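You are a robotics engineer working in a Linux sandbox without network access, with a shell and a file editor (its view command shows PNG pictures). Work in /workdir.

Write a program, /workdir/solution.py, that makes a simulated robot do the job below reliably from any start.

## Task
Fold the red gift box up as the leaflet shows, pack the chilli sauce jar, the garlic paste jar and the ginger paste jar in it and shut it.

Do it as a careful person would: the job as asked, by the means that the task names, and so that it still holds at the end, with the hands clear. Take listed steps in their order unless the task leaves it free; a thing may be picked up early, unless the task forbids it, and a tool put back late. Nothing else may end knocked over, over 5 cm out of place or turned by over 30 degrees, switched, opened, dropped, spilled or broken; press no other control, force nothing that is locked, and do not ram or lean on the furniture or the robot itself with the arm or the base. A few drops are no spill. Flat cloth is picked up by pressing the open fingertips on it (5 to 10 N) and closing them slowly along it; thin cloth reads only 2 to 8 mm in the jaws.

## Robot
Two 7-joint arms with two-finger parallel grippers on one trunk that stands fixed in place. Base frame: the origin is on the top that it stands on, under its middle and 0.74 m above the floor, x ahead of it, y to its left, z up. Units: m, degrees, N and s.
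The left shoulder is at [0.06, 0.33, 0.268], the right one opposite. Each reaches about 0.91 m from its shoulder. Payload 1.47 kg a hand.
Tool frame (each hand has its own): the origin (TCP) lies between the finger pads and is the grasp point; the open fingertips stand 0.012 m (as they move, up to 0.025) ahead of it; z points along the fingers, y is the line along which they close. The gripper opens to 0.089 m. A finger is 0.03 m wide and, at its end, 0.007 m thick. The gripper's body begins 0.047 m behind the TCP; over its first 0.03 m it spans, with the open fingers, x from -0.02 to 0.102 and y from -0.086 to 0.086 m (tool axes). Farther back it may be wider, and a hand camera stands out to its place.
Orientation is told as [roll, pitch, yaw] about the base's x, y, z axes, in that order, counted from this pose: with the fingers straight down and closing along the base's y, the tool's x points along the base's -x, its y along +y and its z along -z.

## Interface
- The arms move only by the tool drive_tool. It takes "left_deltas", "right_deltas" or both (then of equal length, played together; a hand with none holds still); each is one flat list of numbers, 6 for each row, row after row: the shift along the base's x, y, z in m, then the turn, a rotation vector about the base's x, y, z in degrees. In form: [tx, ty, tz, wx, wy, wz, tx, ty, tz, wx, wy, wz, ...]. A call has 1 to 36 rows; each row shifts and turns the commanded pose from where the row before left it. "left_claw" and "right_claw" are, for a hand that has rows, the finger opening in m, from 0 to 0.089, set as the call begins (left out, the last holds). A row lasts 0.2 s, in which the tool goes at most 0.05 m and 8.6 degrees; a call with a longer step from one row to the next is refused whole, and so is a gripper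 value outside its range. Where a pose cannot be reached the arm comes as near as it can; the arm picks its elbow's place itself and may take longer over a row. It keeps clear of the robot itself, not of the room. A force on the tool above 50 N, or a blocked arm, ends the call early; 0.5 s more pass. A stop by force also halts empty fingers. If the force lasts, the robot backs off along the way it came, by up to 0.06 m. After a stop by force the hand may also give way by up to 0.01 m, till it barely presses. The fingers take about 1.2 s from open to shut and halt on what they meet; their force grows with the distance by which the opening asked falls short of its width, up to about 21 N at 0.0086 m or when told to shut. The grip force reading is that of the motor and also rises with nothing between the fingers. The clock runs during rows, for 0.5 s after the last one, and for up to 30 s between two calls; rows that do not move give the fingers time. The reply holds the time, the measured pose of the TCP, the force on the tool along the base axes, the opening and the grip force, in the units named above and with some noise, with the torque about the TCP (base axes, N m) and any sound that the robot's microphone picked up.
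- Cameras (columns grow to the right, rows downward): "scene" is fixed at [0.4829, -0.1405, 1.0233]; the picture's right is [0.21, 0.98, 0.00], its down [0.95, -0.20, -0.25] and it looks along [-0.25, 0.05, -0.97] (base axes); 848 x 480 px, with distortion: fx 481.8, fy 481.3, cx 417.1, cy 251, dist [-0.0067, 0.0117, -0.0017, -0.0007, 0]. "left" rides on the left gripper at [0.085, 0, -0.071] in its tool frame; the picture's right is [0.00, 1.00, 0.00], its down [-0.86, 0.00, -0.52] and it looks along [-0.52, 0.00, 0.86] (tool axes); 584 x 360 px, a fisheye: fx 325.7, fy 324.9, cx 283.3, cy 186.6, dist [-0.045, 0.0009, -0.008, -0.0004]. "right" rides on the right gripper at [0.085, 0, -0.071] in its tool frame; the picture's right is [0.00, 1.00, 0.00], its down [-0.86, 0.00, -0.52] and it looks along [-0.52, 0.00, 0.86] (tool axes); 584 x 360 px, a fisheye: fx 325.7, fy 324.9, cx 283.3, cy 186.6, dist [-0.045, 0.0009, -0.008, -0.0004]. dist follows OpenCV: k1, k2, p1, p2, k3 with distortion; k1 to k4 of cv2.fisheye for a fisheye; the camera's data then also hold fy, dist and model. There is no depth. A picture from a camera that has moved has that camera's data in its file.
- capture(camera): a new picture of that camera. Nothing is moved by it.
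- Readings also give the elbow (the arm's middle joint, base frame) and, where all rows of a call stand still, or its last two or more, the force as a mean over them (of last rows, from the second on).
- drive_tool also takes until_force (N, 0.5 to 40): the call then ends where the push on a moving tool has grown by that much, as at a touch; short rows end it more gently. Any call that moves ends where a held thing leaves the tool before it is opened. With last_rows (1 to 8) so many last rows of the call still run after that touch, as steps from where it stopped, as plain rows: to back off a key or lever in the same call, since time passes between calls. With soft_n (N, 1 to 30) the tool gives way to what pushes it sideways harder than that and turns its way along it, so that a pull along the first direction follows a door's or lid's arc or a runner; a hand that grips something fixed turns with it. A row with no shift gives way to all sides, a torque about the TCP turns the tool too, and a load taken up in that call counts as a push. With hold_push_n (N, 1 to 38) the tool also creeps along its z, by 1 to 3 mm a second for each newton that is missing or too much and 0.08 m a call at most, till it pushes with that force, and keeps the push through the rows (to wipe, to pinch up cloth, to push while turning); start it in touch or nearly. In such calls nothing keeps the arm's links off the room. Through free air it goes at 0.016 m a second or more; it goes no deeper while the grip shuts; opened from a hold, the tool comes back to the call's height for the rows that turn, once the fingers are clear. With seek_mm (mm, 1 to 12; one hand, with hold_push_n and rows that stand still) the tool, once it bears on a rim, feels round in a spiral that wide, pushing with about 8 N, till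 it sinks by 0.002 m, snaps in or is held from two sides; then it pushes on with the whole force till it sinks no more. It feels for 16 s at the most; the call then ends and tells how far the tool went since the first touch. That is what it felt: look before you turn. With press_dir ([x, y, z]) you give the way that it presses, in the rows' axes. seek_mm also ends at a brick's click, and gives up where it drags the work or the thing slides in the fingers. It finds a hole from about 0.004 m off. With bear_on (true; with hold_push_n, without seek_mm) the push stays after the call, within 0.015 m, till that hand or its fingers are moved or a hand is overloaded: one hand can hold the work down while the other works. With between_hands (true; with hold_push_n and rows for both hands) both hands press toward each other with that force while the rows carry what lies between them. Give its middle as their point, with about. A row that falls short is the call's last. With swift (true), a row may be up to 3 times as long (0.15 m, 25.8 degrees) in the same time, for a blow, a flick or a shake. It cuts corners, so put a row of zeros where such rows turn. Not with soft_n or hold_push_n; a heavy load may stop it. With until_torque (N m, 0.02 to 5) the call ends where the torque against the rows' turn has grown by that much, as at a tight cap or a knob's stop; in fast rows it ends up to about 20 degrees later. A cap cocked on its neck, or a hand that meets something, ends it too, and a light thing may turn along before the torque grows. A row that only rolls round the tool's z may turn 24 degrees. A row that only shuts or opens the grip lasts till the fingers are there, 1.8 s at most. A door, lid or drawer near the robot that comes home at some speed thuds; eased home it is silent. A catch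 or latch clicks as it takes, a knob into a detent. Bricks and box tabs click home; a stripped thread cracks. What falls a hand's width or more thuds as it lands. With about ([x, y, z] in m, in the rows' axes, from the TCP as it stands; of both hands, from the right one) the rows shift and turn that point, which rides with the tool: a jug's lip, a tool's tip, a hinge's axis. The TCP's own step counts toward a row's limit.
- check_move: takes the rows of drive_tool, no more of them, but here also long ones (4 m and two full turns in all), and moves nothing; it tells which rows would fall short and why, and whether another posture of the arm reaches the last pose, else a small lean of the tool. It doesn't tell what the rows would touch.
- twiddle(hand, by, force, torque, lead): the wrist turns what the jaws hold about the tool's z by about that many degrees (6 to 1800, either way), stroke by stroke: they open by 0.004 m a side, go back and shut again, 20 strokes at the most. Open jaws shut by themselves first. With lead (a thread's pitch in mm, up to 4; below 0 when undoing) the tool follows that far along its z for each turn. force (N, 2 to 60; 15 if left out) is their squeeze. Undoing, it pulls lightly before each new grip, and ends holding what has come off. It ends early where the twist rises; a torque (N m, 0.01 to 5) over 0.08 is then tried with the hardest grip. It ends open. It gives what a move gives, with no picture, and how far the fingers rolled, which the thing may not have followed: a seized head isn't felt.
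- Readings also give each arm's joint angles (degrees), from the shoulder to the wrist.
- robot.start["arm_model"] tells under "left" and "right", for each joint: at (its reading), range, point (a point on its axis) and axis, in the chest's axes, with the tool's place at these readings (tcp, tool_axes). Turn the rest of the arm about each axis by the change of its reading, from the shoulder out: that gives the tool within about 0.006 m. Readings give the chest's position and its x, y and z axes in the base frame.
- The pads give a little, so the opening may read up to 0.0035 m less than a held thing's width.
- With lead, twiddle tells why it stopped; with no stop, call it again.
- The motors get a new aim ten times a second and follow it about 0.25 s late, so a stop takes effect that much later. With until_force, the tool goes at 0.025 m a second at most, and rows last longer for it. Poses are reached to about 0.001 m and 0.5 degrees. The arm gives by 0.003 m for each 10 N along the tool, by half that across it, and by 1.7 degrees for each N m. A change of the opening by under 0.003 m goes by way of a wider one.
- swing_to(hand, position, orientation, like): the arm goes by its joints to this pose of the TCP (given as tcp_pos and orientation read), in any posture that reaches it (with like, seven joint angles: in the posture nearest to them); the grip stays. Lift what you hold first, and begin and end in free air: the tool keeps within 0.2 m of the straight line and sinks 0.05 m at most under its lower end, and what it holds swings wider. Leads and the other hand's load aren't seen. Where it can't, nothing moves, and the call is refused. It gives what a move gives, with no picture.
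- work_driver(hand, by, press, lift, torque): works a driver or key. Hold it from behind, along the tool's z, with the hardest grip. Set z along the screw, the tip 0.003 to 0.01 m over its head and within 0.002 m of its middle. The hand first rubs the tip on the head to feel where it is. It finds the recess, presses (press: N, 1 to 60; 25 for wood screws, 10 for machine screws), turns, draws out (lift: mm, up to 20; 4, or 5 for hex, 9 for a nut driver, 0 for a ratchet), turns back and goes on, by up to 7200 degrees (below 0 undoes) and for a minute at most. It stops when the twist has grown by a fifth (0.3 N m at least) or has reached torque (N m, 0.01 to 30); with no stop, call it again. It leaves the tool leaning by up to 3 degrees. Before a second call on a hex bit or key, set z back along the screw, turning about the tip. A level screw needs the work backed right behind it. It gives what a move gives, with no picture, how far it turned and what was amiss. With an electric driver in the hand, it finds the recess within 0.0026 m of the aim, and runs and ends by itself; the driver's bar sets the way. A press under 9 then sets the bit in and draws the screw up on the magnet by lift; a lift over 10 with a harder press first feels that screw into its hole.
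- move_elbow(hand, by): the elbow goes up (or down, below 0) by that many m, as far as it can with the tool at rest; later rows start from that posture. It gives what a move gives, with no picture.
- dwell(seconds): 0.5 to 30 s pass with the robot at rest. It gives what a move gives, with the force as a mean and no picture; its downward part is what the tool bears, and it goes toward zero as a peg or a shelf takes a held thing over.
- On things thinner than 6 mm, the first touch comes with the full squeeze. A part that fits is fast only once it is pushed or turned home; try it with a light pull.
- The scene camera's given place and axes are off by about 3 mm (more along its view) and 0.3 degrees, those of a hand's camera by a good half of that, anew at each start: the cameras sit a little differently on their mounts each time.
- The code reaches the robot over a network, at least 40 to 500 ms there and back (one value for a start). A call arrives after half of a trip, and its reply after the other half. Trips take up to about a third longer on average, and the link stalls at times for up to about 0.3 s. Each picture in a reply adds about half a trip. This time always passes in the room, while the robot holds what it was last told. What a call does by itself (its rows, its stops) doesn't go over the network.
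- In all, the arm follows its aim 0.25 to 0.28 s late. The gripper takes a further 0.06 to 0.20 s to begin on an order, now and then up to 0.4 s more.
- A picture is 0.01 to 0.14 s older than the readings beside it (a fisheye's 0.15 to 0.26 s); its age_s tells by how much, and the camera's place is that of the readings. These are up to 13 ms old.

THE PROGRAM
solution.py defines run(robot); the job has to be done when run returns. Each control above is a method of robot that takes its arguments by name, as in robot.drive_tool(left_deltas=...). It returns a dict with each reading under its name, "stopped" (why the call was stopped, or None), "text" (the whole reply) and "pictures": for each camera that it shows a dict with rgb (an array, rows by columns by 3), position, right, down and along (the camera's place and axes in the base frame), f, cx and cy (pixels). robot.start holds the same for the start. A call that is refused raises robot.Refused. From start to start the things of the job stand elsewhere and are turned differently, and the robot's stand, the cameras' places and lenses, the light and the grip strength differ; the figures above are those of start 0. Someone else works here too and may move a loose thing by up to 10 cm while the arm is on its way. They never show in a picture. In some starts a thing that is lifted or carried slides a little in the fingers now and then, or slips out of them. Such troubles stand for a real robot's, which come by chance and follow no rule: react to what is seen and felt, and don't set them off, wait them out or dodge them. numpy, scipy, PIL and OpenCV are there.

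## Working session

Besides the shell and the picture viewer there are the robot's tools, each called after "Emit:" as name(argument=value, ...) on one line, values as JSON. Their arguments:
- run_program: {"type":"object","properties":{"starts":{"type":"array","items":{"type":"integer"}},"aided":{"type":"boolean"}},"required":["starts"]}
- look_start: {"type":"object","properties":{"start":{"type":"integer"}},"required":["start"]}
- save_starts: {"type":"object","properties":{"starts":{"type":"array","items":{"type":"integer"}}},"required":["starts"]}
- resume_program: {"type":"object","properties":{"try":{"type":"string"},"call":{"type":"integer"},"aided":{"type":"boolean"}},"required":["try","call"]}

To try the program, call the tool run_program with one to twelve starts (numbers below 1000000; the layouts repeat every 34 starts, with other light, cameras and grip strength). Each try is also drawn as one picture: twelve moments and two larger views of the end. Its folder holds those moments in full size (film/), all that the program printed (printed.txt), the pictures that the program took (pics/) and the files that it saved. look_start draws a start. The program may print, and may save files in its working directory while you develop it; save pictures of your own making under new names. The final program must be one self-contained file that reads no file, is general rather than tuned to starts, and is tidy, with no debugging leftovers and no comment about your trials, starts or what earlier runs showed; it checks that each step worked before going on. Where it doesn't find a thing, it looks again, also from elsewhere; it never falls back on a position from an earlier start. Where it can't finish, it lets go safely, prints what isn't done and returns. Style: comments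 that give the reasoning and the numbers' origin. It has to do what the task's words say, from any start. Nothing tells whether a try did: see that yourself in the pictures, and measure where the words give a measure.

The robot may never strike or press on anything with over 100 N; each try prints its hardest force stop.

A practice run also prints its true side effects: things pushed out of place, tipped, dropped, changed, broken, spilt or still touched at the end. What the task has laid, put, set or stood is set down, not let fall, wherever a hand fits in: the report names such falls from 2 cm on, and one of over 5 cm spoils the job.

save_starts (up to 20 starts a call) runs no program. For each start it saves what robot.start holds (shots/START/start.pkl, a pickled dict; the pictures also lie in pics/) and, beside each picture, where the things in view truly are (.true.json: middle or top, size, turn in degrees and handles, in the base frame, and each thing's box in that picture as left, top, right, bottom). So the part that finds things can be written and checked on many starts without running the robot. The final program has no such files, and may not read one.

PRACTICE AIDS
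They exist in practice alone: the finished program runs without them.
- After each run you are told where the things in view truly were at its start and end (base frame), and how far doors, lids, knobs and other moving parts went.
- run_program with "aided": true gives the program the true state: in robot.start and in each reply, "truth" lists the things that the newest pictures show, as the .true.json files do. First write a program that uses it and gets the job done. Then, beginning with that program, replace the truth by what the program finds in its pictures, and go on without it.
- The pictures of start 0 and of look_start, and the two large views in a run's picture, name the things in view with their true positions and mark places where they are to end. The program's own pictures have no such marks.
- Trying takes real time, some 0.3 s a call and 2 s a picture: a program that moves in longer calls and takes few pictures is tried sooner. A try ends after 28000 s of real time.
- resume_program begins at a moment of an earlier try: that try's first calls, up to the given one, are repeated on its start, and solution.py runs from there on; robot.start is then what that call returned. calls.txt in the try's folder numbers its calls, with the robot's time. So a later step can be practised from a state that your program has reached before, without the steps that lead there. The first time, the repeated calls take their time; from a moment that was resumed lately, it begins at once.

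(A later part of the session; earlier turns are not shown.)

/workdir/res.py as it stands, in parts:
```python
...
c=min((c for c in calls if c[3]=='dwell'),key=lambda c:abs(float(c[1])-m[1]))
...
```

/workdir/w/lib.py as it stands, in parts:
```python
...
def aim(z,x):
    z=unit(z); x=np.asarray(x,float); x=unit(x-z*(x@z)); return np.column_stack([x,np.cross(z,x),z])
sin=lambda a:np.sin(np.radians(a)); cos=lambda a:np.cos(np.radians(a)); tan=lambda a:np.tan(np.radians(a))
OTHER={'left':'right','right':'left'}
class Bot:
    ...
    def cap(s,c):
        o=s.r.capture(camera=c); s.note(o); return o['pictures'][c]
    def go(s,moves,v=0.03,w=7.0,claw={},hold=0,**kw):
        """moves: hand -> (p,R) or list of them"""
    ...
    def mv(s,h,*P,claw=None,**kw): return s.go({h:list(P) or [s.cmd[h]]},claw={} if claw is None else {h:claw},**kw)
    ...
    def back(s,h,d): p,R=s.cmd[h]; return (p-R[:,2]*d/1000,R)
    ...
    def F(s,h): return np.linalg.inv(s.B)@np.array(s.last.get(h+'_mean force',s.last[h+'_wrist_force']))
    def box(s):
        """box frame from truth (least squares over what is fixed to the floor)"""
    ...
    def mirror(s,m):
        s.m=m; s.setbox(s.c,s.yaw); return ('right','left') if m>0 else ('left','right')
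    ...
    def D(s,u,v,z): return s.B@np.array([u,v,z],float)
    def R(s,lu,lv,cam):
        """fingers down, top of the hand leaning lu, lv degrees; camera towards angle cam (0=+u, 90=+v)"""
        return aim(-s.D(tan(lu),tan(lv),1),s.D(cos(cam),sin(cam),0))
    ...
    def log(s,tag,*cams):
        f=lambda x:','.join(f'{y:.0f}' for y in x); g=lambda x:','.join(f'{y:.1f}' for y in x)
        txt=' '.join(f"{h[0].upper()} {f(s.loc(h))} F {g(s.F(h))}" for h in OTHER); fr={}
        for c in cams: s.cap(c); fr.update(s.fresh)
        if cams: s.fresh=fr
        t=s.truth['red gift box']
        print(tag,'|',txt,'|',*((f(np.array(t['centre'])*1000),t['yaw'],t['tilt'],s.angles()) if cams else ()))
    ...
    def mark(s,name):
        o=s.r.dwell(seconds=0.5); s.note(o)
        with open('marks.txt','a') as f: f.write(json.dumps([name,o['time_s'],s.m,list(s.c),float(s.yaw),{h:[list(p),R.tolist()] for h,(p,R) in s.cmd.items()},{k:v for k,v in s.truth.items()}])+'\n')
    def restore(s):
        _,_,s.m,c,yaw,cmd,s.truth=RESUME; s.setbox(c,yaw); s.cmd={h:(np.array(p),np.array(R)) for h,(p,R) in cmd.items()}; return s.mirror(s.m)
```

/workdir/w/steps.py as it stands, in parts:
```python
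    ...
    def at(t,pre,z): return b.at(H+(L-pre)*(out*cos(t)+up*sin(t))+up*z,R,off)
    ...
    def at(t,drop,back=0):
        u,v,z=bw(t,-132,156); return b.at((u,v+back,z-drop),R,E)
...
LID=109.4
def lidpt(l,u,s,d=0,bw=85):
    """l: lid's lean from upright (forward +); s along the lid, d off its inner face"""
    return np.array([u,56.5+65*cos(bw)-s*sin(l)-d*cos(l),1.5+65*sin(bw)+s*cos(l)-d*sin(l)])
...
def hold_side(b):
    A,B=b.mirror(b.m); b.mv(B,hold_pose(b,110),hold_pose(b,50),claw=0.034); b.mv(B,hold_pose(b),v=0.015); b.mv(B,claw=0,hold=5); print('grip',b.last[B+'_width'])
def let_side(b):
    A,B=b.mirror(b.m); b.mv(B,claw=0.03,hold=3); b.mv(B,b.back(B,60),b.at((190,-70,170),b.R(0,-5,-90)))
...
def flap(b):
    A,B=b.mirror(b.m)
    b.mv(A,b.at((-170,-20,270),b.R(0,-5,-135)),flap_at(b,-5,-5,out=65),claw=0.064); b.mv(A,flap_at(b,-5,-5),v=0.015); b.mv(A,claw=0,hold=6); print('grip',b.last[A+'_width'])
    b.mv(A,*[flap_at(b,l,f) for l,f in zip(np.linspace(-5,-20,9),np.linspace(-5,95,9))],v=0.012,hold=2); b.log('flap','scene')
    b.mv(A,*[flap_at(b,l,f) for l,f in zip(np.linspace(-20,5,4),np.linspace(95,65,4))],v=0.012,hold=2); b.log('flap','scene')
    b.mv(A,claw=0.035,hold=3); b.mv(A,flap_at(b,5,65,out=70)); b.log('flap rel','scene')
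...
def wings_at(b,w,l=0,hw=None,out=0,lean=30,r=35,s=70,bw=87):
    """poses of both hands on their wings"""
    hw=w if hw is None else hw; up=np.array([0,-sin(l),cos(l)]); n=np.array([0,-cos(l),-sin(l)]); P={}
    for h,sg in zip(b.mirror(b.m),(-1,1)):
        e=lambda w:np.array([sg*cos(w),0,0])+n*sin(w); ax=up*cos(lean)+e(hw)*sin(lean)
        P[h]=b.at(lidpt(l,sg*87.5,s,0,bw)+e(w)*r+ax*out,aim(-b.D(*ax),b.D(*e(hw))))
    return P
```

```bash
cd /workdir && cat w/e15.py w/t1.py res.py mk.sh last.sh w/geo.py w/kin.py w/cam.py w/sheet.py w/crop.py; ls runs | tail -5; cat w/e9.py w/e13.py
```

```text
def run(robot):
    b=Bot(robot); A,B=b.restore()
    b.mv(A,claw=0.03,hold=4); b.mv(A,b.back(A,80),b.at((-190,-70,170),b.R(0,-5,-90))); carry(b,B,[0.255,0,0],90); let_side(b); b.log('free','scene'); print(b.box())
    load(b,'left','chilli sauce jar',-50); load(b,'left','garlic paste jar',50)
    b.mv(B,b.at((150,-70,170),b.R(0,-5,-90))); b.log('loaded','scene'); b.box(); b.mark('loaded')
    for m in (-1,1):
        A,B=b.mirror(m); hold_side(b); carry(b,B,*wing_pose(m)); wing(b)
        if m<0: let_side(b); b.cap('scene'); b.box()
    carry(b,B,[0.255,0,0],90); b.mark('wings'); flap(b); b.mark('flap'); shut(b); b.mark('shut')
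exec(open('w/geo.py').read()); exec(open('w/steps.py').read())
ang=dict(FW=87,BW=84,FEA=90,FEB=90,BEA=90,BEB=90,OA=90,OB=90,TA=80,TB=80,IA=100,IB=100,LID=2,TF=60)
b=Fake([0.255,0.0],90,1); A,B=b.mirror(1)
for hw,lean,w,r,s,op in ((40,30,0,38,66,60),(40,30,0,38,66,50),(35,35,0,36,66,50),(30,35,0,36,66,50),(30,30,5,36,66,50)):
  print(hw,lean,w,op)
  for out in (0,20,50):
    ps=wings_at(b,w,-4,hw,out,lean,r,s,84)[A]; print('  ',out,clear(b,ps,op,ang),ik(A,ps)[1])
for w,l,lean in ((40,0,30),(65,0,30),(92,0,30),(92,0,35),(92,35,30),(92,42,30)):
    P=wings_at(b,w,l,lean=lean); print(w,l,lean,clear(b,P[A],3,{**ang,'BW':87,'LID':l+3,'WA':w},skip=('WA',)),'|',clear(b,P[A],22,{**ang,'BW':87,'LID':l+3,'WA':w},skip=('WA',),n=1),hh(P[A],22,P[B],22),ik(A,P[A])[1])
#!/usr/bin/env python3
# res.py mark exp.py [run] : build solution.py that resumes at the newest such mark
import sys,glob,json,os
for d in sorted(glob.glob('/workdir/runs/'+(sys.argv[3] if len(sys.argv)>3 else '')+'*'),reverse=True):
    f=glob.glob(d+'/**/marks.txt',recursive=True)
    M=[m for m in map(json.loads,open(f[0])) if m[0]==sys.argv[1]] if f else []
    if M: break
m=M[-1]; calls=[l.split() for l in open(d+'/calls.txt')]
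c=min((c for c in calls if c[3]=='dwell'),key=lambda c:abs(float(c[1])-m[1]))
os.system('cd /workdir; ./mk.sh '+sys.argv[2]); open('/workdir/solution.py','a').write('\nRESUME='+repr(m)+'\n')
print('try',d[9:],'call',c[0],c[1],m[1])
#!/bin/bash
cat w/lib.py w/steps.py "$@" > solution.py; python3 -m py_compile solution.py
#!/bin/bash
d=$(ls -d /workdir/runs/* | tail -1); head -${1:-40} $d/printed.txt | cut -c1-${2:-200}
import numpy as np, sys, cv2
sys.path.insert(0,'/workdir/w')
from lib import *
from kin import arms
def rect(u0,u1,v0,v1): return [(u0,v0),(u1,v0),(u1,v1),(u0,v1)]
# name: (parent, hinge point, fold axis (rot by +angle lifts the panel), outline)
PAN={'floor':(None,None,None,rect(-98.3,98.3,-56.5,56.5)),
 'FW':('floor',(0,-56.5),(-1,0),rect(-95,95,-121.5,-56.5)),'BW':('floor',(0,56.5),(1,0),rect(-95,95,56.5,121.5)),
 'LID':('BW',(0,121.5),(1,0),rect(-87.5,87.5,121.5,231)),'TF':('LID',(0,231),(1,0),rect(-82,82,231,292))}
for s,n in ((-1,'A'),(1,'B')):
    M=lambda P:[(s*u,v) for u,v in P]
    ear=[(95,60),(147,60),(147,104),(123,119),(95,119)]
    PAN['BE'+n]=('BW',(s*95,0),(0,-s),M(ear)); PAN['FE'+n]=('FW',(s*95,0),(0,-s),M([(u,-v) for u,v in ear]))
    PAN['W'+n]=('LID',(s*87.5,0),(0,-s),M([(87.5,125),(95,125),(120,142),(143,170),(143,208),(87.5,228)]))
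    PAN['O'+n]=('floor',(s*98.3,0),(0,-s),M(rect(98.3,163.4,-57.5,57.5))); PAN['T'+n]=('O'+n,(s*163.4,0),(0,-s),M(rect(163.4,170,-55,55)))
    PAN['I'+n]=('T'+n,(s*170,0),(0,-s),M([(170,-54),(233.5,-51),(233.5,51),(170,54)]))
def samples(P,d=3):
    P=np.array(P,float); lo,hi=P.min(0),P.max(0)
    g=np.stack(np.meshgrid(np.arange(lo[0],hi[0],d*2),np.arange(lo[1],hi[1],d*2)),-1).reshape(-1,2)
    g=g[[cv2.pointPolygonTest(P.astype(np.float32),tuple(x),False)>=0 for x in g]]
    e=[a+(b-a)*np.linspace(0,1,int(np.linalg.norm(b-a)/d)+2)[:,None] for a,b in zip(P,np.roll(P,1,0))]
    g=np.vstack([g]+e); return np.c_[g,np.full(len(g),1.5)]
S={k:samples(v[3]) for k,v in PAN.items()}
def pose(ang):
    T={}
    for k,(par,h,ax,_) in PAN.items():
        if par is None: T[k]=(np.eye(3),np.zeros(3)); continue
        Q=rv(np.array([*ax,0])*ang.get(k,0)); h=np.array([*h,1.5]); R,t=T[par]; T[k]=(R@Q,t+R@(h-Q@h))
    return T
def points(ang): T=pose(ang); return {k:S[k]@T[k][0].T+T[k][1] for k in S}
def hand(w):
    dz=np.interp(w,[0,30,50,70,89],[24.3,24.5,22.8,19,12])-24.3; h=w/2; lk=np.interp(w,[0,89],[50,86]); B={}
    for s,n in((1,'+'),(-1,'-')):
        Y=lambda a,b:sorted((s*a,s*b))
        B['tip'+n]=[(-14.5,14.5),Y(h,h+6.5),(16+dz,24.3+dz)]; B['fing'+n]=[(-16,16),Y(h,h+12.5),(-12+dz,16+dz)]
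        B['lnk1'+n]=[(-16,16),Y(h+3,h+22),(-24+dz,-12+dz)]; B['lnk2'+n]=[(-16,16),Y(h*.5+5,(h+22+lk)/2),(-32+dz,-24+dz)]; B['lnk3'+n]=[(-18,18),Y(0,lk),(-52+dz,-32+dz)]
    B['body0']=[(-22,22),(-52,52),(-77,-47)]; B['body']=[(-37,37),(-52,52),(-160,-77)]; B['wrist']=[(-48,48),(-48,48),(-260,-150)]
    B['block']=[(-55,-30),(-16,16),(-120,-73)]; B['cam']=[(75,110),(-18,18),(-98,-60)]; B['strut']=[(30,90),(-8,8),(-140,-85)]
    return {k:np.array(v,float) for k,v in B.items()}
def clear(b,ps,w,ang,skip=(),n=3):
    """smallest gaps (mm) between hand pose ps (base frame) and panels / table"""
    p,R=ps; out=[]; H=hand(w)
    for k,P in points(ang).items():
        if k in skip: continue
        Q=((P@b.B.T/1000+b.c)-p)@R*1000; best=(1e9,)
        for nme,bx in H.items():
            d=np.abs(Q-bx.mean(1))-(bx[:,1]-bx[:,0])/2; sd=(np.linalg.norm(np.maximum(d,0),axis=1)+np.minimum(d.max(1),0)).min()-1.5
            best=min(best,(round(sd),k,nme))
        out.append(best)
    z=min((round((p[2]*1000+R[2]@bx.mean(1)-np.abs(R[2])@(bx[:,1]-bx[:,0])/2)),'table',k) for k,bx in H.items()); out.append(z)
    return ' '.join(f'{k}/{h}:{d}' for d,k,h in sorted(out)[:n])
ARM=arms()
def ik(h,ps,q0=None):
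    a=ARM[h]; s=1 if h=='left' else -1
    q,e=a.ik(ps[0],ps[1],q0 if q0 is not None else [50,0,0,110,0,70,0],bias=lambda q:np.array([0,0,-q[2],0,0,0,0]),n=60)
    P=a.fk(q)[2]; return q,f"q={q.round().astype(int)} e={e*1000:.0f} wrist={np.linalg.norm(P[4]-P[0]):.3f}"
class Fake(Bot):
    def __init__(s,c,yaw=90,m=-1): s.m=m; s.setbox([*c,0],yaw)
def handpts(ps,w):
    P=[]
    for bx in hand(w).values():
        g=[np.linspace(a,c,int((c-a)/8)+2) for a,c in bx]; P.append(np.stack(np.meshgrid(*g),-1).reshape(-1,3))
    return np.vstack(P)@ps[1].T+ps[0]*1000
def hh(p1,w1,p2,w2):
    from scipy.spatial import cKDTree
    return round(cKDTree(handpts(p1,w1)).query(handpts(p2,w2))[0].min())
import numpy as np, pickle
from scipy.spatial.transform import Rotation as Rot
def rodr(a,t):
    K=np.array([[0,-a[2],a[1]],[a[2],0,-a[0]],[-a[1],a[0],0]]); return np.eye(3)+np.sin(t)*K+(1-np.cos(t))*K@K
class Arm:
    def __init__(s,m,chest=(0,0,0.2679)):
        s.at=np.array(m['at']); s.rng=np.array(m['range']); s.pt=np.array(m['point'])+chest
        s.ax=np.array(m['axis']); s.ax/=np.linalg.norm(s.ax,axis=1)[:,None]
        s.tcp=np.array(m['tcp'])+chest; s.R=np.array(m['tool_axes']).T
    def fk(s,q):
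        R=np.eye(3); t=np.zeros(3); P=[];A=[]
        for i in range(7):
            P.append(R@s.pt[i]+t); A.append(R@s.ax[i])
            Q=rodr(s.ax[i],np.radians(q[i]-s.at[i])); t=t+R@(s.pt[i]-Q@s.pt[i]); R=R@Q
        return R@s.tcp+t,R@s.R,np.array(P),np.array(A)
    def ik(s,p,R,q0,bias=None,n=80):
        q=np.array(q0,float)
        for it in range(n):
            pp,RR,P,A=s.fk(q)
            e=np.r_[p-pp,0.3*Rot.from_matrix(R@RR.T).as_rotvec()]
            J=np.vstack([np.cross(A,pp-P).T,0.3*A.T])
            Ji=J.T@np.linalg.inv(J@J.T+1e-5*np.eye(6)); d=Ji@e
            if bias is not None and it<n-10: d+=(np.eye(7)-Ji@J)@np.radians(bias(q))*0.3
            d*=min(1,0.3/(np.abs(d).max()+1e-12))
            q=np.clip(q+np.degrees(d),s.rng[:,0]+2,s.rng[:,1]-2)
            if bias is None and np.linalg.norm(e)<1e-5: break
        return q,np.linalg.norm(e)
def arms():
    d=pickle.load(open('/workdir/shots/0/start.pkl','rb')); return {h:Arm(d['arm_model'][h]) for h in ('left','right')}
if __name__=='__main__':
    import sys; sys.path.insert(0,'/workdir/w'); from lib import *
    np.set_printoptions(precision=3,suppress=True)
    A=arms()
    for h in A:
        print(h,A[h].fk(np.zeros(7)))
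        for s in (1,4,7):
            d=pickle.load(open(f'/workdir/shots/{s}/start.pkl','rb')); p,R,P,_=A[h].fk(d[h+'_joint angles']); print(p-d[h+'_tcp_pos'],P[3]-d[h+'_elbow'])
        for yaw in (0,90,180,270):
            q,e=A[h].ik(np.array([0.28,0,0.03]),rpy(0,0,yaw),[50,0,0,110,0,70,0],bias=lambda q:np.array([0,0,-q[2],0,0,0,0]))
            print(yaw,q.round(),e,A[h].fk(q)[2][3])
import numpy as np, cv2, json
def load(p):
    d=json.load(open(p+'.json')); d={k:(np.array(v) if isinstance(v,list) else v) for k,v in d.items()}
    d['rgb']=cv2.imread(p+'.png')[:,:,::-1].copy(); return d
def project(pic,P):
    P=np.asarray(P,float)-pic['position']
    x,y,z=P@pic['right'],P@pic['down'],P@pic['along']
    k=pic['dist']
    if pic['model']=='fisheye':
        r=np.hypot(x,y)+1e-12; t=np.arctan2(r,z); t2=t*t
        s=t*(1+t2*(k[0]+t2*(k[1]+t2*(k[2]+t2*k[3]))))/r; a,b=x*s,y*s; ok=t<1.3
    else:
        ok=z>0.02; zz=np.where(ok,z,1); x,y=x/zz,y/zz; r2=x*x+y*y; s=1+r2*(k[0]+r2*(k[1]+r2*k[4]))
        a=x*s+2*k[2]*x*y+k[3]*(r2+2*x*x); b=y*s+k[2]*(r2+2*y*y)+2*k[3]*x*y; ok&=r2<2
    return np.stack([np.where(ok,pic['cx']+pic['f']*a,-1e4),np.where(ok,pic['cy']+pic['fy']*b,-1e4)],-1)
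import sys,cv2,numpy as np,glob
# sheet.py run [prefix ...] -> w/v.png
run=glob.glob(f'/workdir/runs/{sys.argv[1]}*')[0]
fs=sorted(glob.glob(run+'/pics/*.png'))
if len(sys.argv)>2:
    fs=fs[int(sys.argv[2]):] if sys.argv[2].startswith('-') else [f for f in fs if any(f.split('/')[-1].startswith(p) for p in sys.argv[2:])]
ims=[]
for f in fs:
    im=cv2.resize(cv2.imread(f),(636,370)); cv2.putText(im,f.split('/')[-1][:-4],(4,18),0,0.6,(0,255,0),2); ims.append(im)
n=2 if len(ims)<=4 else 3
if len(ims)==1: n=1
while len(ims)%n: ims.append(ims[0]*0)
cv2.imwrite('/workdir/w/v.png',np.vstack([np.hstack(ims[i:i+n]) for i in range(0,len(ims),n)]))
import sys,cv2,numpy as np,glob
# crop.py run x0 y0 x1 y1 scale prefix...
run=glob.glob(f'/workdir/runs/{sys.argv[1]}*')[0]; x0,y0,x1,y1=map(int,sys.argv[2:6]); s=float(sys.argv[6])
fs=sorted(glob.glob(run+'/pics/*.png')); fs=[f for f in fs if any(f.split('/')[-1].startswith(p) for p in sys.argv[7:])] if len(sys.argv)>7 else [f for f in fs if 'scene' in f]
ims=[]
for f in fs:
    im=cv2.resize(cv2.imread(f)[y0:y1,x0:x1],None,fx=s,fy=s,interpolation=cv2.INTER_CUBIC); im=(255*(im/255.)**0.7).astype(np.uint8); cv2.putText(im,f.split('/')[-1][:-4],(4,18),0,0.6,(0,255,0),2); ims.append(im)
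n=min(len(ims),3)
while len(ims)%n: ims.append(ims[0]*0)
cv2.imwrite('/workdir/w/v.png',np.vstack([np.hstack(ims[i:i+n]) for i in range(0,len(ims),n)]))
043_start7
044_start7
045_start7
046_start7
047_start7
def run(robot):
    b=Bot(robot); b.cap('scene'); print(b.box())
    home(b); front_wall(b); b.box(); back_wall(b); overfold_back(b); print('-----')
    A,B=b.mirror(b.m); b.unpin(B,110); b.cap('scene'); b.box(); pin_floor(b,B); front_over(b); assert b.ang('front wall')>75
    to_work(b,b.m); ear(b,1); ear(b,-1)
    to_work(b,-b.m); ear(b,1); ear(b,-1)
    A,B=b.mirror(b.m); b.unpin(B,110); b.log('end','scene',A)
def run(robot):
    b=Bot(robot); A,B=b.restore(); upright(b); side(b,233); b.mark('up90'); roll_in(b); b.mark('side1')
    if b.clicks<2: return
    A,B=swap_sides(b); side(b,100); roll_in(b); b.mark('side2')
    b.mv(A,claw=0.03,hold=5); b.mv(A,b.back(A,80)); b.log('off','scene',A)
```

```bash
cd /workdir && cat runs/047_start7/printed.txt | cut -c1-250 | head -60; ls runs/047_start7 runs/047_start7/pics | head -70
```

```text
free | L 190,-68,171 F 0.5,-0.4,0.0 R -171,-128,170 F -0.2,0.3,0.7 | 255,0,2 90.0 0 LBE=90 LFE=90 LIW=97 LOW=90 LWT=82 RBE=90 RFE=90 RIW=99 RLW=1 ROW=90 RWT=81
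(array([0.255 , 0.0003, 0.    ]), np.float64(90.0))
True [0.332 0.442 0.02 ]
True [0.332 0.442 0.02 ]
True [0.332 0.442 0.02 ]
chilli sauce jar 0.0461 [-0.22  0.54 -0.78]
put | L -49,-10,14 F -0.5,0.4,1.1 R -171,-128,170 F -0.2,-0.3,0.1 |
True [0.227 0.437 0.02 ]
True [0.227 0.437 0.02 ]
True [0.295 0.462 0.02 ]
garlic paste jar 0.0451 [-0.04  0.35 -0.74]
put | L 52,-11,15 F 0.2,0.1,-0.3 R -171,-128,170 F 0.1,-0.4,0.0 |
loaded | L 150,-72,172 F -0.3,0.1,0.0 R -171,-128,170 F -0.3,0.3,0.4 | 256,0,2 90.0 0 BW=83 FW=86 LFE=90 LIW=97 LOW=90 LWT=82 LID=-2 RBE=90 RIW=99 RLW=1 ROW=90 RWT=81
grip 0.0092
grip 0.0034
wmax | L -64,33,133 F 1.1,-0.1,0.1 R 94,2,42 F -1.4,-0.2,3.2 | 255,-38,2 62.0 0 BW=84 FW=86 LFE=90 LIW=98 LOW=90 LWT=82 LID=4 RLW=129 RWT=81
wrel | L -183,-51,202 F 0.2,-0.0,0.5 R 94,2,42 F -0.5,-1.4,2.8 | 254,-38,2 63.0 0 BW=84 FW=86 LFE=90 LIW=98 LOW=90 LWT=82 LID=1 RIW=99 RLW=69 RWT=81
grip 0.0094
grip 0.0032
wmax | L 94,0,43 F 2.5,-0.5,0.1 R -65,33,134 F -2.8,0.5,3.8 | 257,40,2 117.0 0 BW=85 FW=86 LBE=90 LLW=130 LWT=82 LID=5 RBE=90 RFE=90 RIW=100 RLW=69 RWT=81 TF=-2
wrel | L 94,0,43 F 0.3,0.1,0.5 R -178,-52,202 F -0.9,0.4,-1.4 | 257,39,2 117.0 0 BW=85 FW=86 LFE=90 LIW=98 LLW=69 LWT=82 LID=1 RBE=90 RIW=100 RLW=69 RWT=81 TF=-1
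grip 0.0028
flap | L 96,2,43 F 1.9,2.3,0.1 R -41,81,169 F -0.4,-1.7,3.7 | 254,1,2 89.0 0 BW=83 FW=86 LIW=98 LLW=69 LOW=90 LWT=82 LID=-10 RBE=90 RIW=100 RLW=68 RWT=80 TF=112
flap | L 96,0,43 F 3.3,-0.5,0.0 R -41,38,183 F -3.4,1.0,1.0 | 256,2,2 90.0 0 BW=84 FW=86 LIW=98 LLW=69 LOW=90 LWT=82 LID=10 RBE=90 RIW=100 RLW=68 RWT=80 TF=61
flap rel | L 96,1,43 F 0.2,0.6,-0.2 R -40,-27,213 F 0.6,-0.5,0.0 | 256,0,2 90.0 0 BW=84 FW=86 LIW=98 LLW=69 LWT=82 LID=2 RBE=90 RIW=100 RLW=68 RWT=80 TF=60
fork | L 96,1,43 F -0.2,0.1,-0.2 R -24,44,170 F -0.6,-0.1,8.4 | 256,0,2 90.0 0 BW=84 FW=86 LIW=98 LLW=69 LOW=90 LWT=82 LID=8 RBE=90 RIW=100 RLW=68 RWT=80 TF=96
l15 | L 190,-72,172 F -0.1,0.3,-0.1 R -24,12,160 F -2.8,1.9,10.7 | 256,0,2 90.0 0 BW=86 FW=86 LFE=90 LIW=88 LLW=68 LOW=90 LWT=92 LID=24 RIW=89 RLW=68 RWT=92 TF=96
l30 | L 190,-72,172 F 0.0,-0.1,-0.0 R -23,-5,152 F -5.8,10.4,28.5 | 256,1,2 90.0 0 BW=86 FW=86 LFE=89 LIW=85 LLW=66 LOW=90 LWT=96 LID=26 RIW=85 RLW=66 RWT=95 TF=100
l45 | L 190,-72,172 F -0.6,0.1,0.1 R -25,-25,121 F -0.0,-0.5,3.0 | 251,0,2 88.0 0 BW=86 FW=86 LFE=90 LIW=86 LLW=66 LOW=90 LWT=94 LID=25 RIW=85 RLW=65 RWT=95 TF=112
l58 | L 190,-72,172 F 0.2,-0.1,-0.2 R -26,-35,99 F -0.1,-0.2,-0.3 | 251,0,2 88.0 0 BW=86 FW=86 LFE=90 LIW=86 LLW=66 LOW=90 LWT=94 LID=10 RIW=85 RLW=65 RWT=95 TF=65
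l66 | L 190,-72,172 F -0.2,0.2,0.0 R -25,-39,87 F -0.6,0.5,2.5 | 251,0,2 89.0 0 BW=86 FW=86 LFE=90 LIW=86 LLW=66 LOW=90 LWT=94 LID=10 RIW=86 RLW=65 RWT=94 TF=65
runs/047_start7:
calls.txt
film
film.png
marks.txt
pics
printed.txt
solution.py

runs/047_start7/pics:
288_scene.json
288_scene.png
290_scene.json
290_scene.png
291_left.json
291_left.png
293_scene.json
293_scene.png
294_left.json
294_left.png
296_scene.json
296_scene.png
297_left.json
297_left.png
309_scene.json
309_scene.png
310_left.json
310_left.png
312_scene.json
312_scene.png
313_left.json
313_left.png
315_scene.json
315_scene.png
316_left.json
316_left.png
327_scene.json
327_scene.png
337_scene.json
337_scene.png
341_scene.json
341_scene.png
344_scene.json
344_scene.png
353_scene.json
353_scene.png
357_scene.json
357_scene.png
364_scene.json
364_scene.png
366_scene.json
366_scene.png
369_scene.json
369_scene.png
373_scene.json
373_scene.png
377_scene.json
377_scene.png
379_scene.json
379_scene.png
382_scene.json
382_scene.png
384_scene.json
384_scene.png
386_scene.json
386_scene.png
```

```bash
cd /workdir && cat >> w/steps.py <<'E'
def both(b,*P,**kw): return b.go({h:[p[h] for p in P] for h in OTHER},**kw)
def wings(b,top=46):
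    A,B=b.mirror(b.m); J=lambda w:{A:w,B:w}
    W=lambda w,l=-3,hw=None,out=0,lean=30,r=36,s=68,bw=84:wings_at(b,w,l,hw,out,lean,r,s,bw)
    both(b,{A:b.at((-150,-40,200),b.R(0,-20,-110)),B:b.at((150,-40,200),b.R(0,-20,-70))},W(0,hw=42,out=50),claw=J(0.06))
    both(b,W(0,hw=42),v=0.015,hold=2); b.log('at','scene'); print(b.last[A+'_joint angles'],b.last[B+'_joint angles'])
    both(b,W(38,hw=42),claw=J(0),v=0.003,hold=3); print('grip',b.last[A+'_width'],b.last[B+'_width']); b.log('gripped','scene')
    both(b,*[W(w,l,lean=a,bw=bw) for w,l,a,bw in zip(np.linspace(42,92,5),np.linspace(-3,5,5),np.linspace(30,35,5),np.linspace(84,87,5))],v=0.012,hold=2); b.log('92','scene')
    l0=5
    for l in (20,33,top):
        both(b,*[W(92,x,lean=np.interp(x,[5,45],[35,30]),bw=87) for x in np.linspace(l0,l,4)[1:]],v=0.008,hold=2); l0=l; b.log(f'l{l}','scene')
    b.mark('tilted')
    for h in (B,A):
        b.mv(h,claw=0.016,hold=3); b.mv(h,b.back(h,70),v=0.015); b.log('off','scene')
E
cat > w/e16.py <<'E'
def run(robot):
    b=Bot(robot); A,B=b.restore()
    hold_side(b); flap(b); b.mv(A,b.at((-150,-40,220),b.R(0,-15,-130))); let_side(b); b.cap('scene'); print(b.box()); b.mark('flap')
    wings(b); b.mark('wings')
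E
./res.py loaded w/e16.py
```

```text
try runs/047_start7 call 283 546.0 546.0
```

Emit:
resume_program(try="runs/047_start7", call=283, aided=true)

```text
start 7: the program ran to its end; ended at 617 s after 39 calls; force stops 0; side effects: none; picture: runs/048_start7/film.png
truly, at the start (base frame, m): red gift box middle [0.271, 0.104, 0.002], turned 108.0 degrees; chilli sauce jar middle [0.332, 0.442, 0.02], turned 41.0 degrees; red gift box inside top [0.267, 0.103, 0.003], turned 108.0 degrees; garlic paste jar middle [0.227, 0.437, 0.02], turned 171.0 degrees; ginger paste jar middle [0.085, -0.189, 0.02], turned -48.0 degrees; red gift box left front ear middle [0.392, 0.018, 0.002], turned to -0.0 degrees (shut 90.0, open 0.0); red gift box left wall top middle [0.323, -0.054, 0.002], turned to 0.0 degrees (shut 90.0, open 0.0); red gift box left outer wall middle [0.312, -0.02, 0.002], turned to -0.0 degrees (shut 90.0, open 0.0); red gift box left inner wall middle [0.335, -0.088, 0.002], turned to 0.0 degrees (shut 90.0, open 0.0); red gift box front wall middle [0.355, 0.132, 0.002], turned to 0.0 degrees (shut 90.0, open 0.0); red gift box left back ear middle [0.226, -0.037, 0.002], turned to 0.0 degrees (shut 90.0, open 0.0); red gift box right inner wall middle [0.207, 0.296, 0.002], turned to 0.0 degrees (shut 90.0, open 0.0); red gift box right front ear middle [0.316, 0.246, 0.002], turned to -0.0 degrees (shut 90.0, open 0.0); red gift box right wall top middle [0.218, 0.263, 0.002], turned to 0.0 degrees (shut 90.0, open 0.0); red gift box back wall middle [0.186, 0.076, 0.002], turned to -0.0 degrees (shut 90.0, open 0.0); red gift box right outer wall middle [0.23, 0.228, 0.002], turned to -0.0 degrees (shut 90.0, open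 0.0)
truly, at the end (base frame, m): red gift box middle [0.25, 0.001, 0.002], turned 90.0 degrees; chilli sauce jar middle [0.26, -0.047, 0.023], turned 41.0 degrees; garlic paste jar middle [0.262, 0.052, 0.023], turned 170.0 degrees; ginger paste jar middle [0.085, -0.189, 0.02], turned -48.0 degrees; red gift box left front ear middle [0.284, -0.094, 0.034], turned to 89.5 degrees (shut 90.0, open 0.0); red gift box right front ear middle [0.284, 0.096, 0.034], turned to 89.5 degrees (shut 90.0, open 0.0); red gift box left wall top middle [0.25, -0.094, 0.067], turned to 82.0 degrees (shut 90.0, open 0.0); red gift box left lid wing middle [0.24, -0.088, 0.106], turned to 83.8 degrees (shut 90.0, open 0.0); red gift box right wall top middle [0.25, 0.097, 0.067], turned to 80.3 degrees (shut 90.0, open 0.0); red gift box right lid wing middle [0.24, 0.091, 0.106], turned to 84.1 degrees (shut 90.0, open 0.0); red gift box front wall middle [0.309, 0.001, 0.034], turned to 85.7 degrees (shut 90.0, open 0.0); red gift box left inner wall middle [0.25, -0.09, 0.036], turned to 97.3 degrees (shut 90.0, open 0.0); red gift box tuck flap middle [0.27, 0.001, 0.169], turned to 59.2 degrees (shut 90.0, open 0.0); red gift box left outer wall middle [0.25, -0.097, 0.034], turned to 89.6 degrees (shut 90.0, open 0.0); red gift box right inner wall middle [0.25, 0.093, 0.036], turned to 98.9 degrees (shut 90.0, open 0.0); red gift box right outer wall middle [0.25, 0.1, 0.034], turned to 89.6 degrees (shut 90.0, open 0.0)
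truly, parts that move: red gift box left front ear turns from 90 (shut) to 0 (open) degrees: -0 at the start, -0 to 89.6 on the way, 89.5 at the end; red gift box left wall top turns from 90 (shut) to 0 (open) degrees: 0 at the start, 0 to 82 on the way, 82 at the end; red gift box left outer wall turns from 90 (shut) to 0 (open) degrees: -0 at the start, -0 to 89.7 on the way, 89.6 at the end; red gift box left inner wall turns from 90 (shut) to 0 (open) degrees: 0 at the start, 0 to 98.4 on the way, 97.3 at the end; red gift box front wall turns from 90 (shut) to 0 (open) degrees: 0 at the start, 0 to 88.7 on the way, 85.7 at the end; red gift box left back ear turns from 90 (shut) to 0 (open) degrees: 0 at the start, 0 to 89.6 on the way, 89.5 at the end; red gift box right inner wall turns from 90 (shut) to 0 (open) degrees: 0 at the start, 0 to 99.8 on the way, 98.9 at the end; red gift box right front ear turns from 90 (shut) to 0 (open) degrees: -0 at the start, -0 to 89.6 on the way, 89.5 at the end
grip 0.0097
grip 0.0028
flap | L 96,-1,43 F 1.0,2.3,0.5 R -40,83,170 F -0.0,-1.3,5.6 | 252,2,2 89.0 0 BW=83 FW=86 LWT=82 LID=-10 RBE=90 RFE=90 RIW=100 RLW=1 ROW=90 RWT=80 TF=112
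flap | L 96,-1,43 F -1.1,-0.8,-0.1 R -41,39,182 F 1.4,1.1,1.5 | 254,1,2 90.0 0 BW=86 FW=86 LID=10 RBE=90 RFE=90 RIW=100 RLW=1 ROW=90 RWT=80 TF=60
flap rel | L 96,-1,43 F 0.4,1.2,0.9 R -41,-24,211 F 0.0,-0.5,-0.5 | 254,1,2 90.0 0 BW=86 FW=86 LID=1 RBE=90 RFE=90 RIW=100 RLW=1 ROW=90 RWT=80 TF=60
(array([0.2537, 0.0017, 0.    ]), np.float64(89.7941848960502))
at | L 126,65,136 F -0.3,-0.1,-0.2 R -123,67,135 F 0.3,-0.0,-0.1 | 254,2,2 90.0 0 LBE=90 LIW=97 LOW=90 LWT=82 LID=1 RBE=90 RLW=1 ROW=90 RWT=80 TF=60
[55.0, -49.5, -24.2, 170.1, 11.9, 56.8, 79.8] [48.7, -48.4, -19.3, 169.8, 16.1, 58.9, 74.5]
grip 0.0032 0.0031
gripped | L 115,42,137 F -4.2,0.3,0.6 R -114,44,136 F 3.0,0.7,1.2 | 254,1,2 89.0 0 LBE=90 LIW=97 LLW=42 LOW=90 LWT=82 RBE=90 RLW=40 ROW=90 RWT=80 TF=59
92 | L 87,15,133 F -3.1,-0.1,1.9 R -85,18,132 F 2.6,0.4,0.0 | 249,2,4 89.0 2 LBE=90 LIW=97 LLW=92 LOW=90 LWT=82 LID=10 RIW=99 RLW=90 ROW=90 RWT=80 TF=59
l20 | L 86,0,120 F -2.6,0.7,1.3 R -86,4,119 F 2.8,-0.7,0.1 | 248,1,3 89.0 1 LBE=90 LFE=90 LIW=97 LLW=92 LOW=90 LWT=82 LID=20 RFE=90 RIW=99 RLW=90 ROW=90 RWT=80 TF=59
l33 | L 86,-10,106 F -2.0,0.9,2.8 R -86,-7,105 F 1.5,-0.2,0.1 | 249,1,2 89.0 0 LBE=90 LFE=90 LIW=97 LLW=92 LOW=90 LWT=82 LID=31 RFE=90 RIW=99 RLW=91 ROW=90 RWT=80 TF=59
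l46 | L 87,-16,90 F -4.3,-0.1,3.2 R -86,-14,90 F 3.2,0.3,-0.1 | 250,2,2 90.0 0 LBE=90 LFE=90 LIW=97 LLW=92 LOW=90 LWT=82 RFE=90 RIW=99 RLW=91 ROW=90 RWT=80 TF=59
off | L 88,-84,107 F -0.1,-0.1,-0.2 R -87,-14,90 F -0.0,0.1,0.8 | 250,1,2 90.0 0 FW=86 LBE=90 LFE=90 LIW=97 LLW=92 LOW=90 LWT=82 LID=43 RFE=90 RLW=88 RWT=80 TF=59
off | L 88,-84,107 F 0.0,-0.7,0.3 R -84,-82,106 F 0.2,0.1,-0.3 | 250,1,2 90.0 0 FW=86 LFE=90 LIW=97 LLW=84 LOW=90 LWT=82 RFE=90 RIW=99 RLW=84 ROW=90 RWT=80 TF=59
```

```bash
cd /workdir && ls runs/048_start7/pics | grep png | tr '\n' ' '; python3 w/crop.py 048 250 100 650 400 1.5 $(ls runs/048_start7/pics | grep png | tail -6 | cut -c1-3)
```

```text
339_scene.png 341_scene.png 344_scene.png 348_scene.png 352_scene.png 354_scene.png 356_scene.png 358_scene.png 360_scene.png 362_scene.png 366_scene.png 369_scene.png 
```

View /workdir/w/v.png

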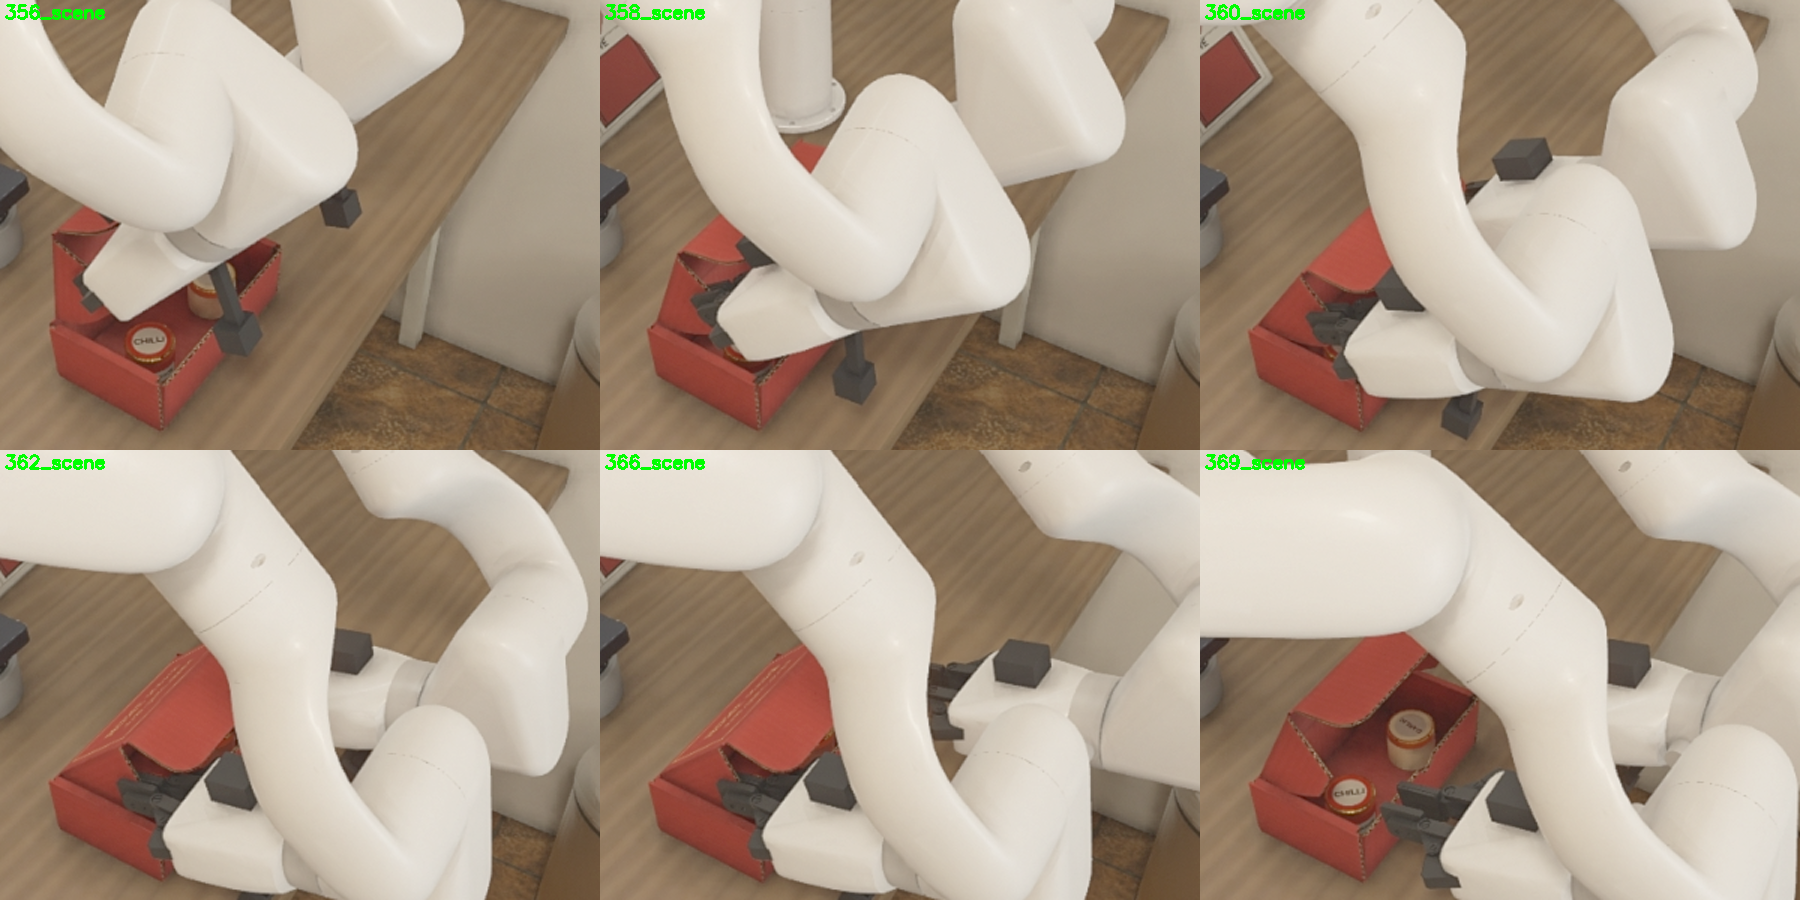

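```bash
cd /workdir
cat >> w/steps.py <<'E'
def fork(b,l,f,r=41,up=0,u=-38):
    half=(180-f)/2; t=l-half; ax=np.array([0,-sin(t),cos(t)])
    return b.at(lidpt(l,u,LID,0,88)+ax*(1.5/sin(half)-r*cos(half)+up),aim(-b.D(*ax),b.D(-1,0,0)),(0,0,22)),2*r*sin(half)/1000
def on_lid(b,l,gap=0,u=52,s=88):
    R=b.R(np.interp(l,[65,85],[25,8]),-np.interp(l,[45,90],[-10,5]),-90); n=R.T@b.D(0,cos(l),sin(l))
    return b.at(lidpt(l,u,s,-1.5-gap-14.5*abs(n[0])-6.5*abs(n[1]),88),R)
def tuck(b):
    A,B=b.mirror(b.m)
    b.mv(B,claw=0.016,hold=3); b.mv(B,b.back(B,70),v=0.015); b.mv(B,b.at((150,-70,190),b.R(10,-30,-90)),b.at((100,10,200),on_lid(b,45)[1]),on_lid(b,45,25),claw=0)
    b.mv(B,on_lid(b,45),v=0.008,hold=2); b.log('on lid','scene')
    b.mv(A,claw=0.016,hold=3); b.mv(A,b.back(A,70),v=0.015); b.log('off','scene')
    b.mv(A,b.at((-130,-80,200),b.R(0,-25,-120)),fork(b,45,60,up=55)[0],claw=0.076)
    for l,f in ((45,60),(46,78),(47,92),(49,103),(52,112)):
        p,w=fork(b,l,f); b.mv(A,p,claw=w,v=0.008,hold=2); b.log(f'fork {l} {f} {b.last[A+"_width"]}','scene')
    for l in (58,65):
        b.go({A:fork(b,l,112)[0],B:on_lid(b,l)},v=0.005,hold=2); b.log(f'fork {l}','scene')
    b.mark('tucked')
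    b.mv(A,claw=0.065,hold=3); b.mv(A,fork(b,65,112,up=60)[0],b.at((-170,-30,220),b.R(0,-10,-140))); b.log('fork off','scene')
    for l in (72,80,86,90,92,94):
        b.mv(B,on_lid(b,l),v=0.005,hold=2); b.log(f'press {l}','scene')
        if b.F(B)[2]>15: break
    b.mv(B,b.back(B,25),v=0.003); b.mv(B,b.at((170,-40,200),b.R(0,-5,-90))); b.log('end','scene'); b.r.dwell(seconds=10); b.log('later','scene',B)
E
cat > w/e17.py <<'E'
def run(robot):
    b=Bot(robot); A,B=b.restore(); b.c[0]-=0.003; tuck(b)
E
./res.py tilted w/e17.py
```

```text
try runs/048_start7 call 315 605.7 605.7
```

Emit:
resume_program(try="runs/048_start7", call=315, aided=true)

```text
start 7: the program ran to its end; ended at 681 s after 45 calls; force stops 0; side effects: none; picture: runs/049_start7/film.png
truly, at the start (base frame, m): red gift box middle [0.271, 0.104, 0.002], turned 108.0 degrees; chilli sauce jar middle [0.332, 0.442, 0.02], turned 41.0 degrees; red gift box inside top [0.267, 0.103, 0.003], turned 108.0 degrees; garlic paste jar middle [0.227, 0.437, 0.02], turned 171.0 degrees; ginger paste jar middle [0.085, -0.189, 0.02], turned -48.0 degrees; red gift box left front ear middle [0.392, 0.018, 0.002], turned to -0.0 degrees (shut 90.0, open 0.0); red gift box left wall top middle [0.323, -0.054, 0.002], turned to 0.0 degrees (shut 90.0, open 0.0); red gift box left outer wall middle [0.312, -0.02, 0.002], turned to -0.0 degrees (shut 90.0, open 0.0); red gift box left inner wall middle [0.335, -0.088, 0.002], turned to 0.0 degrees (shut 90.0, open 0.0); red gift box front wall middle [0.355, 0.132, 0.002], turned to 0.0 degrees (shut 90.0, open 0.0); red gift box left back ear middle [0.226, -0.037, 0.002], turned to 0.0 degrees (shut 90.0, open 0.0); red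 gift box right inner wall middle [0.207, 0.296, 0.002], turned to 0.0 degrees (shut 90.0, open 0.0); red gift box right front ear middle [0.316, 0.246, 0.002], turned to -0.0 degrees (shut 90.0, open 0.0); red gift box right wall top middle [0.218, 0.263, 0.002], turned to 0.0 degrees (shut 90.0, open 0.0); red gift box back wall middle [0.186, 0.076, 0.002], turned to -0.0 degrees (shut 90.0, open 0.0); red gift box right outer wall middle [0.23, 0.228, 0.002], turned to -0.0 degrees (shut 90.0, open 0.0)
truly, at the end (base frame, m): red gift box middle [0.245, 0.003, 0.002], turned 88.0 degrees; ginger paste jar middle [0.085, -0.189, 0.02], turned -48.0 degrees; red gift box right wall top middle [0.248, 0.098, 0.067], turned to 80.4 degrees (shut 90.0, open 0.0); red gift box left wall top middle [0.242, -0.092, 0.067], turned to 82.0 degrees (shut 90.0, open 0.0); red gift box right front ear middle [0.282, 0.097, 0.035], turned to 89.5 degrees (shut 90.0, open 0.0); red gift box right lid wing middle [0.247, 0.09, 0.041], turned to 89.1 degrees (shut 90.0, open 0.0); red gift box right outer wall middle [0.248, 0.101, 0.034], turned to 89.6 degrees (shut 90.0, open 0.0); red gift box right inner wall middle [0.248, 0.094, 0.036], turned to 98.9 degrees (shut 90.0, open 0.0); red gift box left front ear middle [0.276, -0.093, 0.035], turned to 89.5 degrees (shut 90.0, open 0.0); red gift box left lid wing middle [0.241, -0.084, 0.041], turned to 89.1 degrees (shut 90.0, open 0.0); red gift box left outer wall middle [0.242, -0.095, 0.034], turned to 89.6 degrees (shut 90.0, open 0.0); red gift box left inner wall middle [0.242, -0.088, 0.036], turned to 97.3 degrees (shut 90.0, open 0.0); red gift box lid middle [0.245, 0.003, 0.065], turned to 90.7 degrees (shut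 90.0, open 0.0); red gift box tuck flap middle [0.299, 0.001, 0.034], turned to 88.7 degrees (shut 90.0, open 0.0); red gift box front wall middle [0.304, 0.001, 0.034], turned to 84.8 degrees (shut 90.0, open 0.0); red gift box back wall middle [0.189, 0.005, 0.034], turned to 91.2 degrees (shut 90.0, open 0.0)
truly, parts that move: red gift box left front ear turns from 90 (shut) to 0 (open) degrees: -0 at the start, -0 to 89.5 on the way, 89.5 at the end; red gift box left wall top turns from 90 (shut) to 0 (open) degrees: 0 at the start, 0 to 82 on the way, 82 at the end; red gift box left outer wall turns from 90 (shut) to 0 (open) degrees: -0 at the start, -0 to 89.6 on the way, 89.6 at the end; red gift box left inner wall turns from 90 (shut) to 0 (open) degrees: 0 at the start, 0 to 97.3 on the way, 97.3 at the end; red gift box front wall turns from 90 (shut) to 0 (open) degrees: 0 at the start, 0 to 85.8 on the way, 84.8 at the end; red gift box left back ear turns from 90 (shut) to 0 (open) degrees: 0 at the start, 0 to 89.5 on the way, 89.5 at the end; red gift box right inner wall turns from 90 (shut) to 0 (open) degrees: 0 at the start, 0 to 99.8 on the way, 98.9 at the end; red gift box right front ear turns from 90 (shut) to 0 (open) degrees: -0 at the start, -0 to 89.5 on the way, 89.5 at the end
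 LIW=97 LLW=88 LOW=90 LWT=82 LID=42 RIW=99 RLW=88 RWT=80 TF=59
fork 46 78 0.0636 | L 53,3,138 F -0.3,-0.1,0.4 R -38,-22,118 F 0.2,-0.3,1.5 | 250,1,2 90.0 0 FW=86 LFE=90 LIW=97 LLW=88 LOW=90 LWT=82 LID=43 RIW=99 RLW=88 RWT=80 TF=78
fork 47 92 0.0573 | L 53,3,138 F -0.1,0.1,0.0 R -38,-20,113 F 0.5,-0.6,2.0 | 250,1,2 89.0 0 FW=86 LFE=90 LIW=97 LLW=88 LOW=90 LWT=82 LID=44 RIW=99 RLW=88 RWT=80 TF=92
fork 49 103 0.0538 | L 53,3,138 F 0.1,0.0,0.1 R -39,-18,109 F 0.1,-0.5,2.2 | 247,2,2 89.0 0 FW=86 LFE=90 LIW=97 LLW=88 LOW=90 LWT=82 LID=46 RIW=99 RLW=88 RWT=80 TF=99
fork 52 112 0.0467 | L 53,3,138 F 0.0,-0.1,-0.0 R -38,-18,104 F -0.4,-0.2,2.9 | 247,2,2 89.0 0 FW=86 LBE=90 LFE=90 LIW=97 LLW=88 LOW=90 LWT=82 LID=50 RLW=88 RWT=80 TF=107
fork 58 | L 53,-13,124 F -0.1,0.6,-0.1 R -38,-22,96 F 1.6,-1.4,2.1 | 246,2,2 89.0 0 FW=86 LFE=90 LIW=97 LLW=88 LOW=90 LWT=82 LID=57 RIW=99 RLW=88 RWT=80 TF=106
fork 65 | L 53,-20,114 F -0.1,0.1,0.1 R -38,-25,86 F -1.9,-0.5,2.2 | 244,3,2 89.0 0 FW=86 LFE=90 LIW=97 LLW=88 LOW=90 LWT=82 LID=64 RFE=90 RLW=88 RWT=80 TF=104
fork off | L 53,-20,114 F 0.4,0.7,0.7 R -170,-29,220 F 0.0,-0.4,-0.3 | 244,3,2 89.0 0 BW=91 FW=86 LLW=88 LID=64 RBE=90 RFE=90 RIW=99 RLW=88 ROW=90 RWT=80 TF=102
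press 72 | L 53,-25,104 F 0.8,0.5,2.8 R -170,-29,220 F 0.0,-0.1,0.0 | 245,3,2 88.0 0 BW=91 FW=85 LLW=89 LID=69 RBE=90 RFE=90 RIW=99 RLW=89 ROW=90 RWT=80 TF=100
press 80 | L 53,-30,89 F -0.6,1.2,2.1 R -170,-29,220 F -0.3,-0.1,-0.3 | 245,3,2 88.0 0 BW=91 FW=85 LLW=89 LID=78 RBE=90 RFE=90 RIW=99 RLW=89 ROW=90 RWT=80 TF=98
press 86 | L 54,-32,79 F 0.1,0.3,1.6 R -170,-29,220 F 0.1,-0.1,-0.1 | 245,3,2 88.0 0 BW=91 FW=85 LLW=89 LID=84 RBE=90 RFE=90 RIW=99 RLW=89 ROW=90 RWT=80 TF=94
press 90 | L 53,-32,73 F -0.2,-0.2,2.3 R -170,-29,220 F -0.1,0.4,-0.0 | 245,3,2 88.0 0 BW=91 FW=85 LLW=89 LID=87 RBE=90 RFE=90 RIW=99 RLW=89 ROW=90 RWT=80 TF=92
press 92 | L 54,-32,69 F -0.3,-0.3,1.8 R -170,-29,220 F -0.1,0.2,0.1 | 245,3,2 88.0 0 BW=91 FW=85 LLW=89 LID=89 RBE=90 RFE=90 RIW=99 RLW=89 ROW=90 RWT=80 TF=90
press 94 | L 54,-31,66 F -0.0,-0.4,1.9 R -170,-29,220 F 0.1,0.0,-0.3 | 245,3,2 88.0 0 BW=91 FW=85 LLW=89 LID=91 RBE=90 RFE=90 RIW=99 RLW=89 ROW=90 RWT=80 TF=89
end | L 171,-39,202 F -0.2,0.2,-0.4 R -170,-29,220 F -0.1,0.8,0.6 | 245,3,2 88.0 0 LFE=90 LIW=97 LLW=89 LOW=90 LWT=82 RBE=90 RFE=90 RIW=99 RLW=89 ROW=90 RWT=80
later | L 171,-39,202 F -0.2,0.2,-0.4 R -170,-29,220 F -0.1,0.8,0.6 | 245,3,2 88.0 0 LFE=90 LIW=97 LLW=89 LOW=90 LWT=82 RBE=90 RFE=90 RIW=99 RLW=89 ROW=90 RWT=80
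```

```bash
cd /workdir
ls runs/049_start7/pics | grep png | tail -3; python3 w/crop.py 049 250 100 650 400 1.5 $(ls runs/049_start7/pics | grep scene.png | sed -n '6p;9p;$p' | cut -c1-3)
```

```text
408_scene.png
410_scene.png
411_left.png
```

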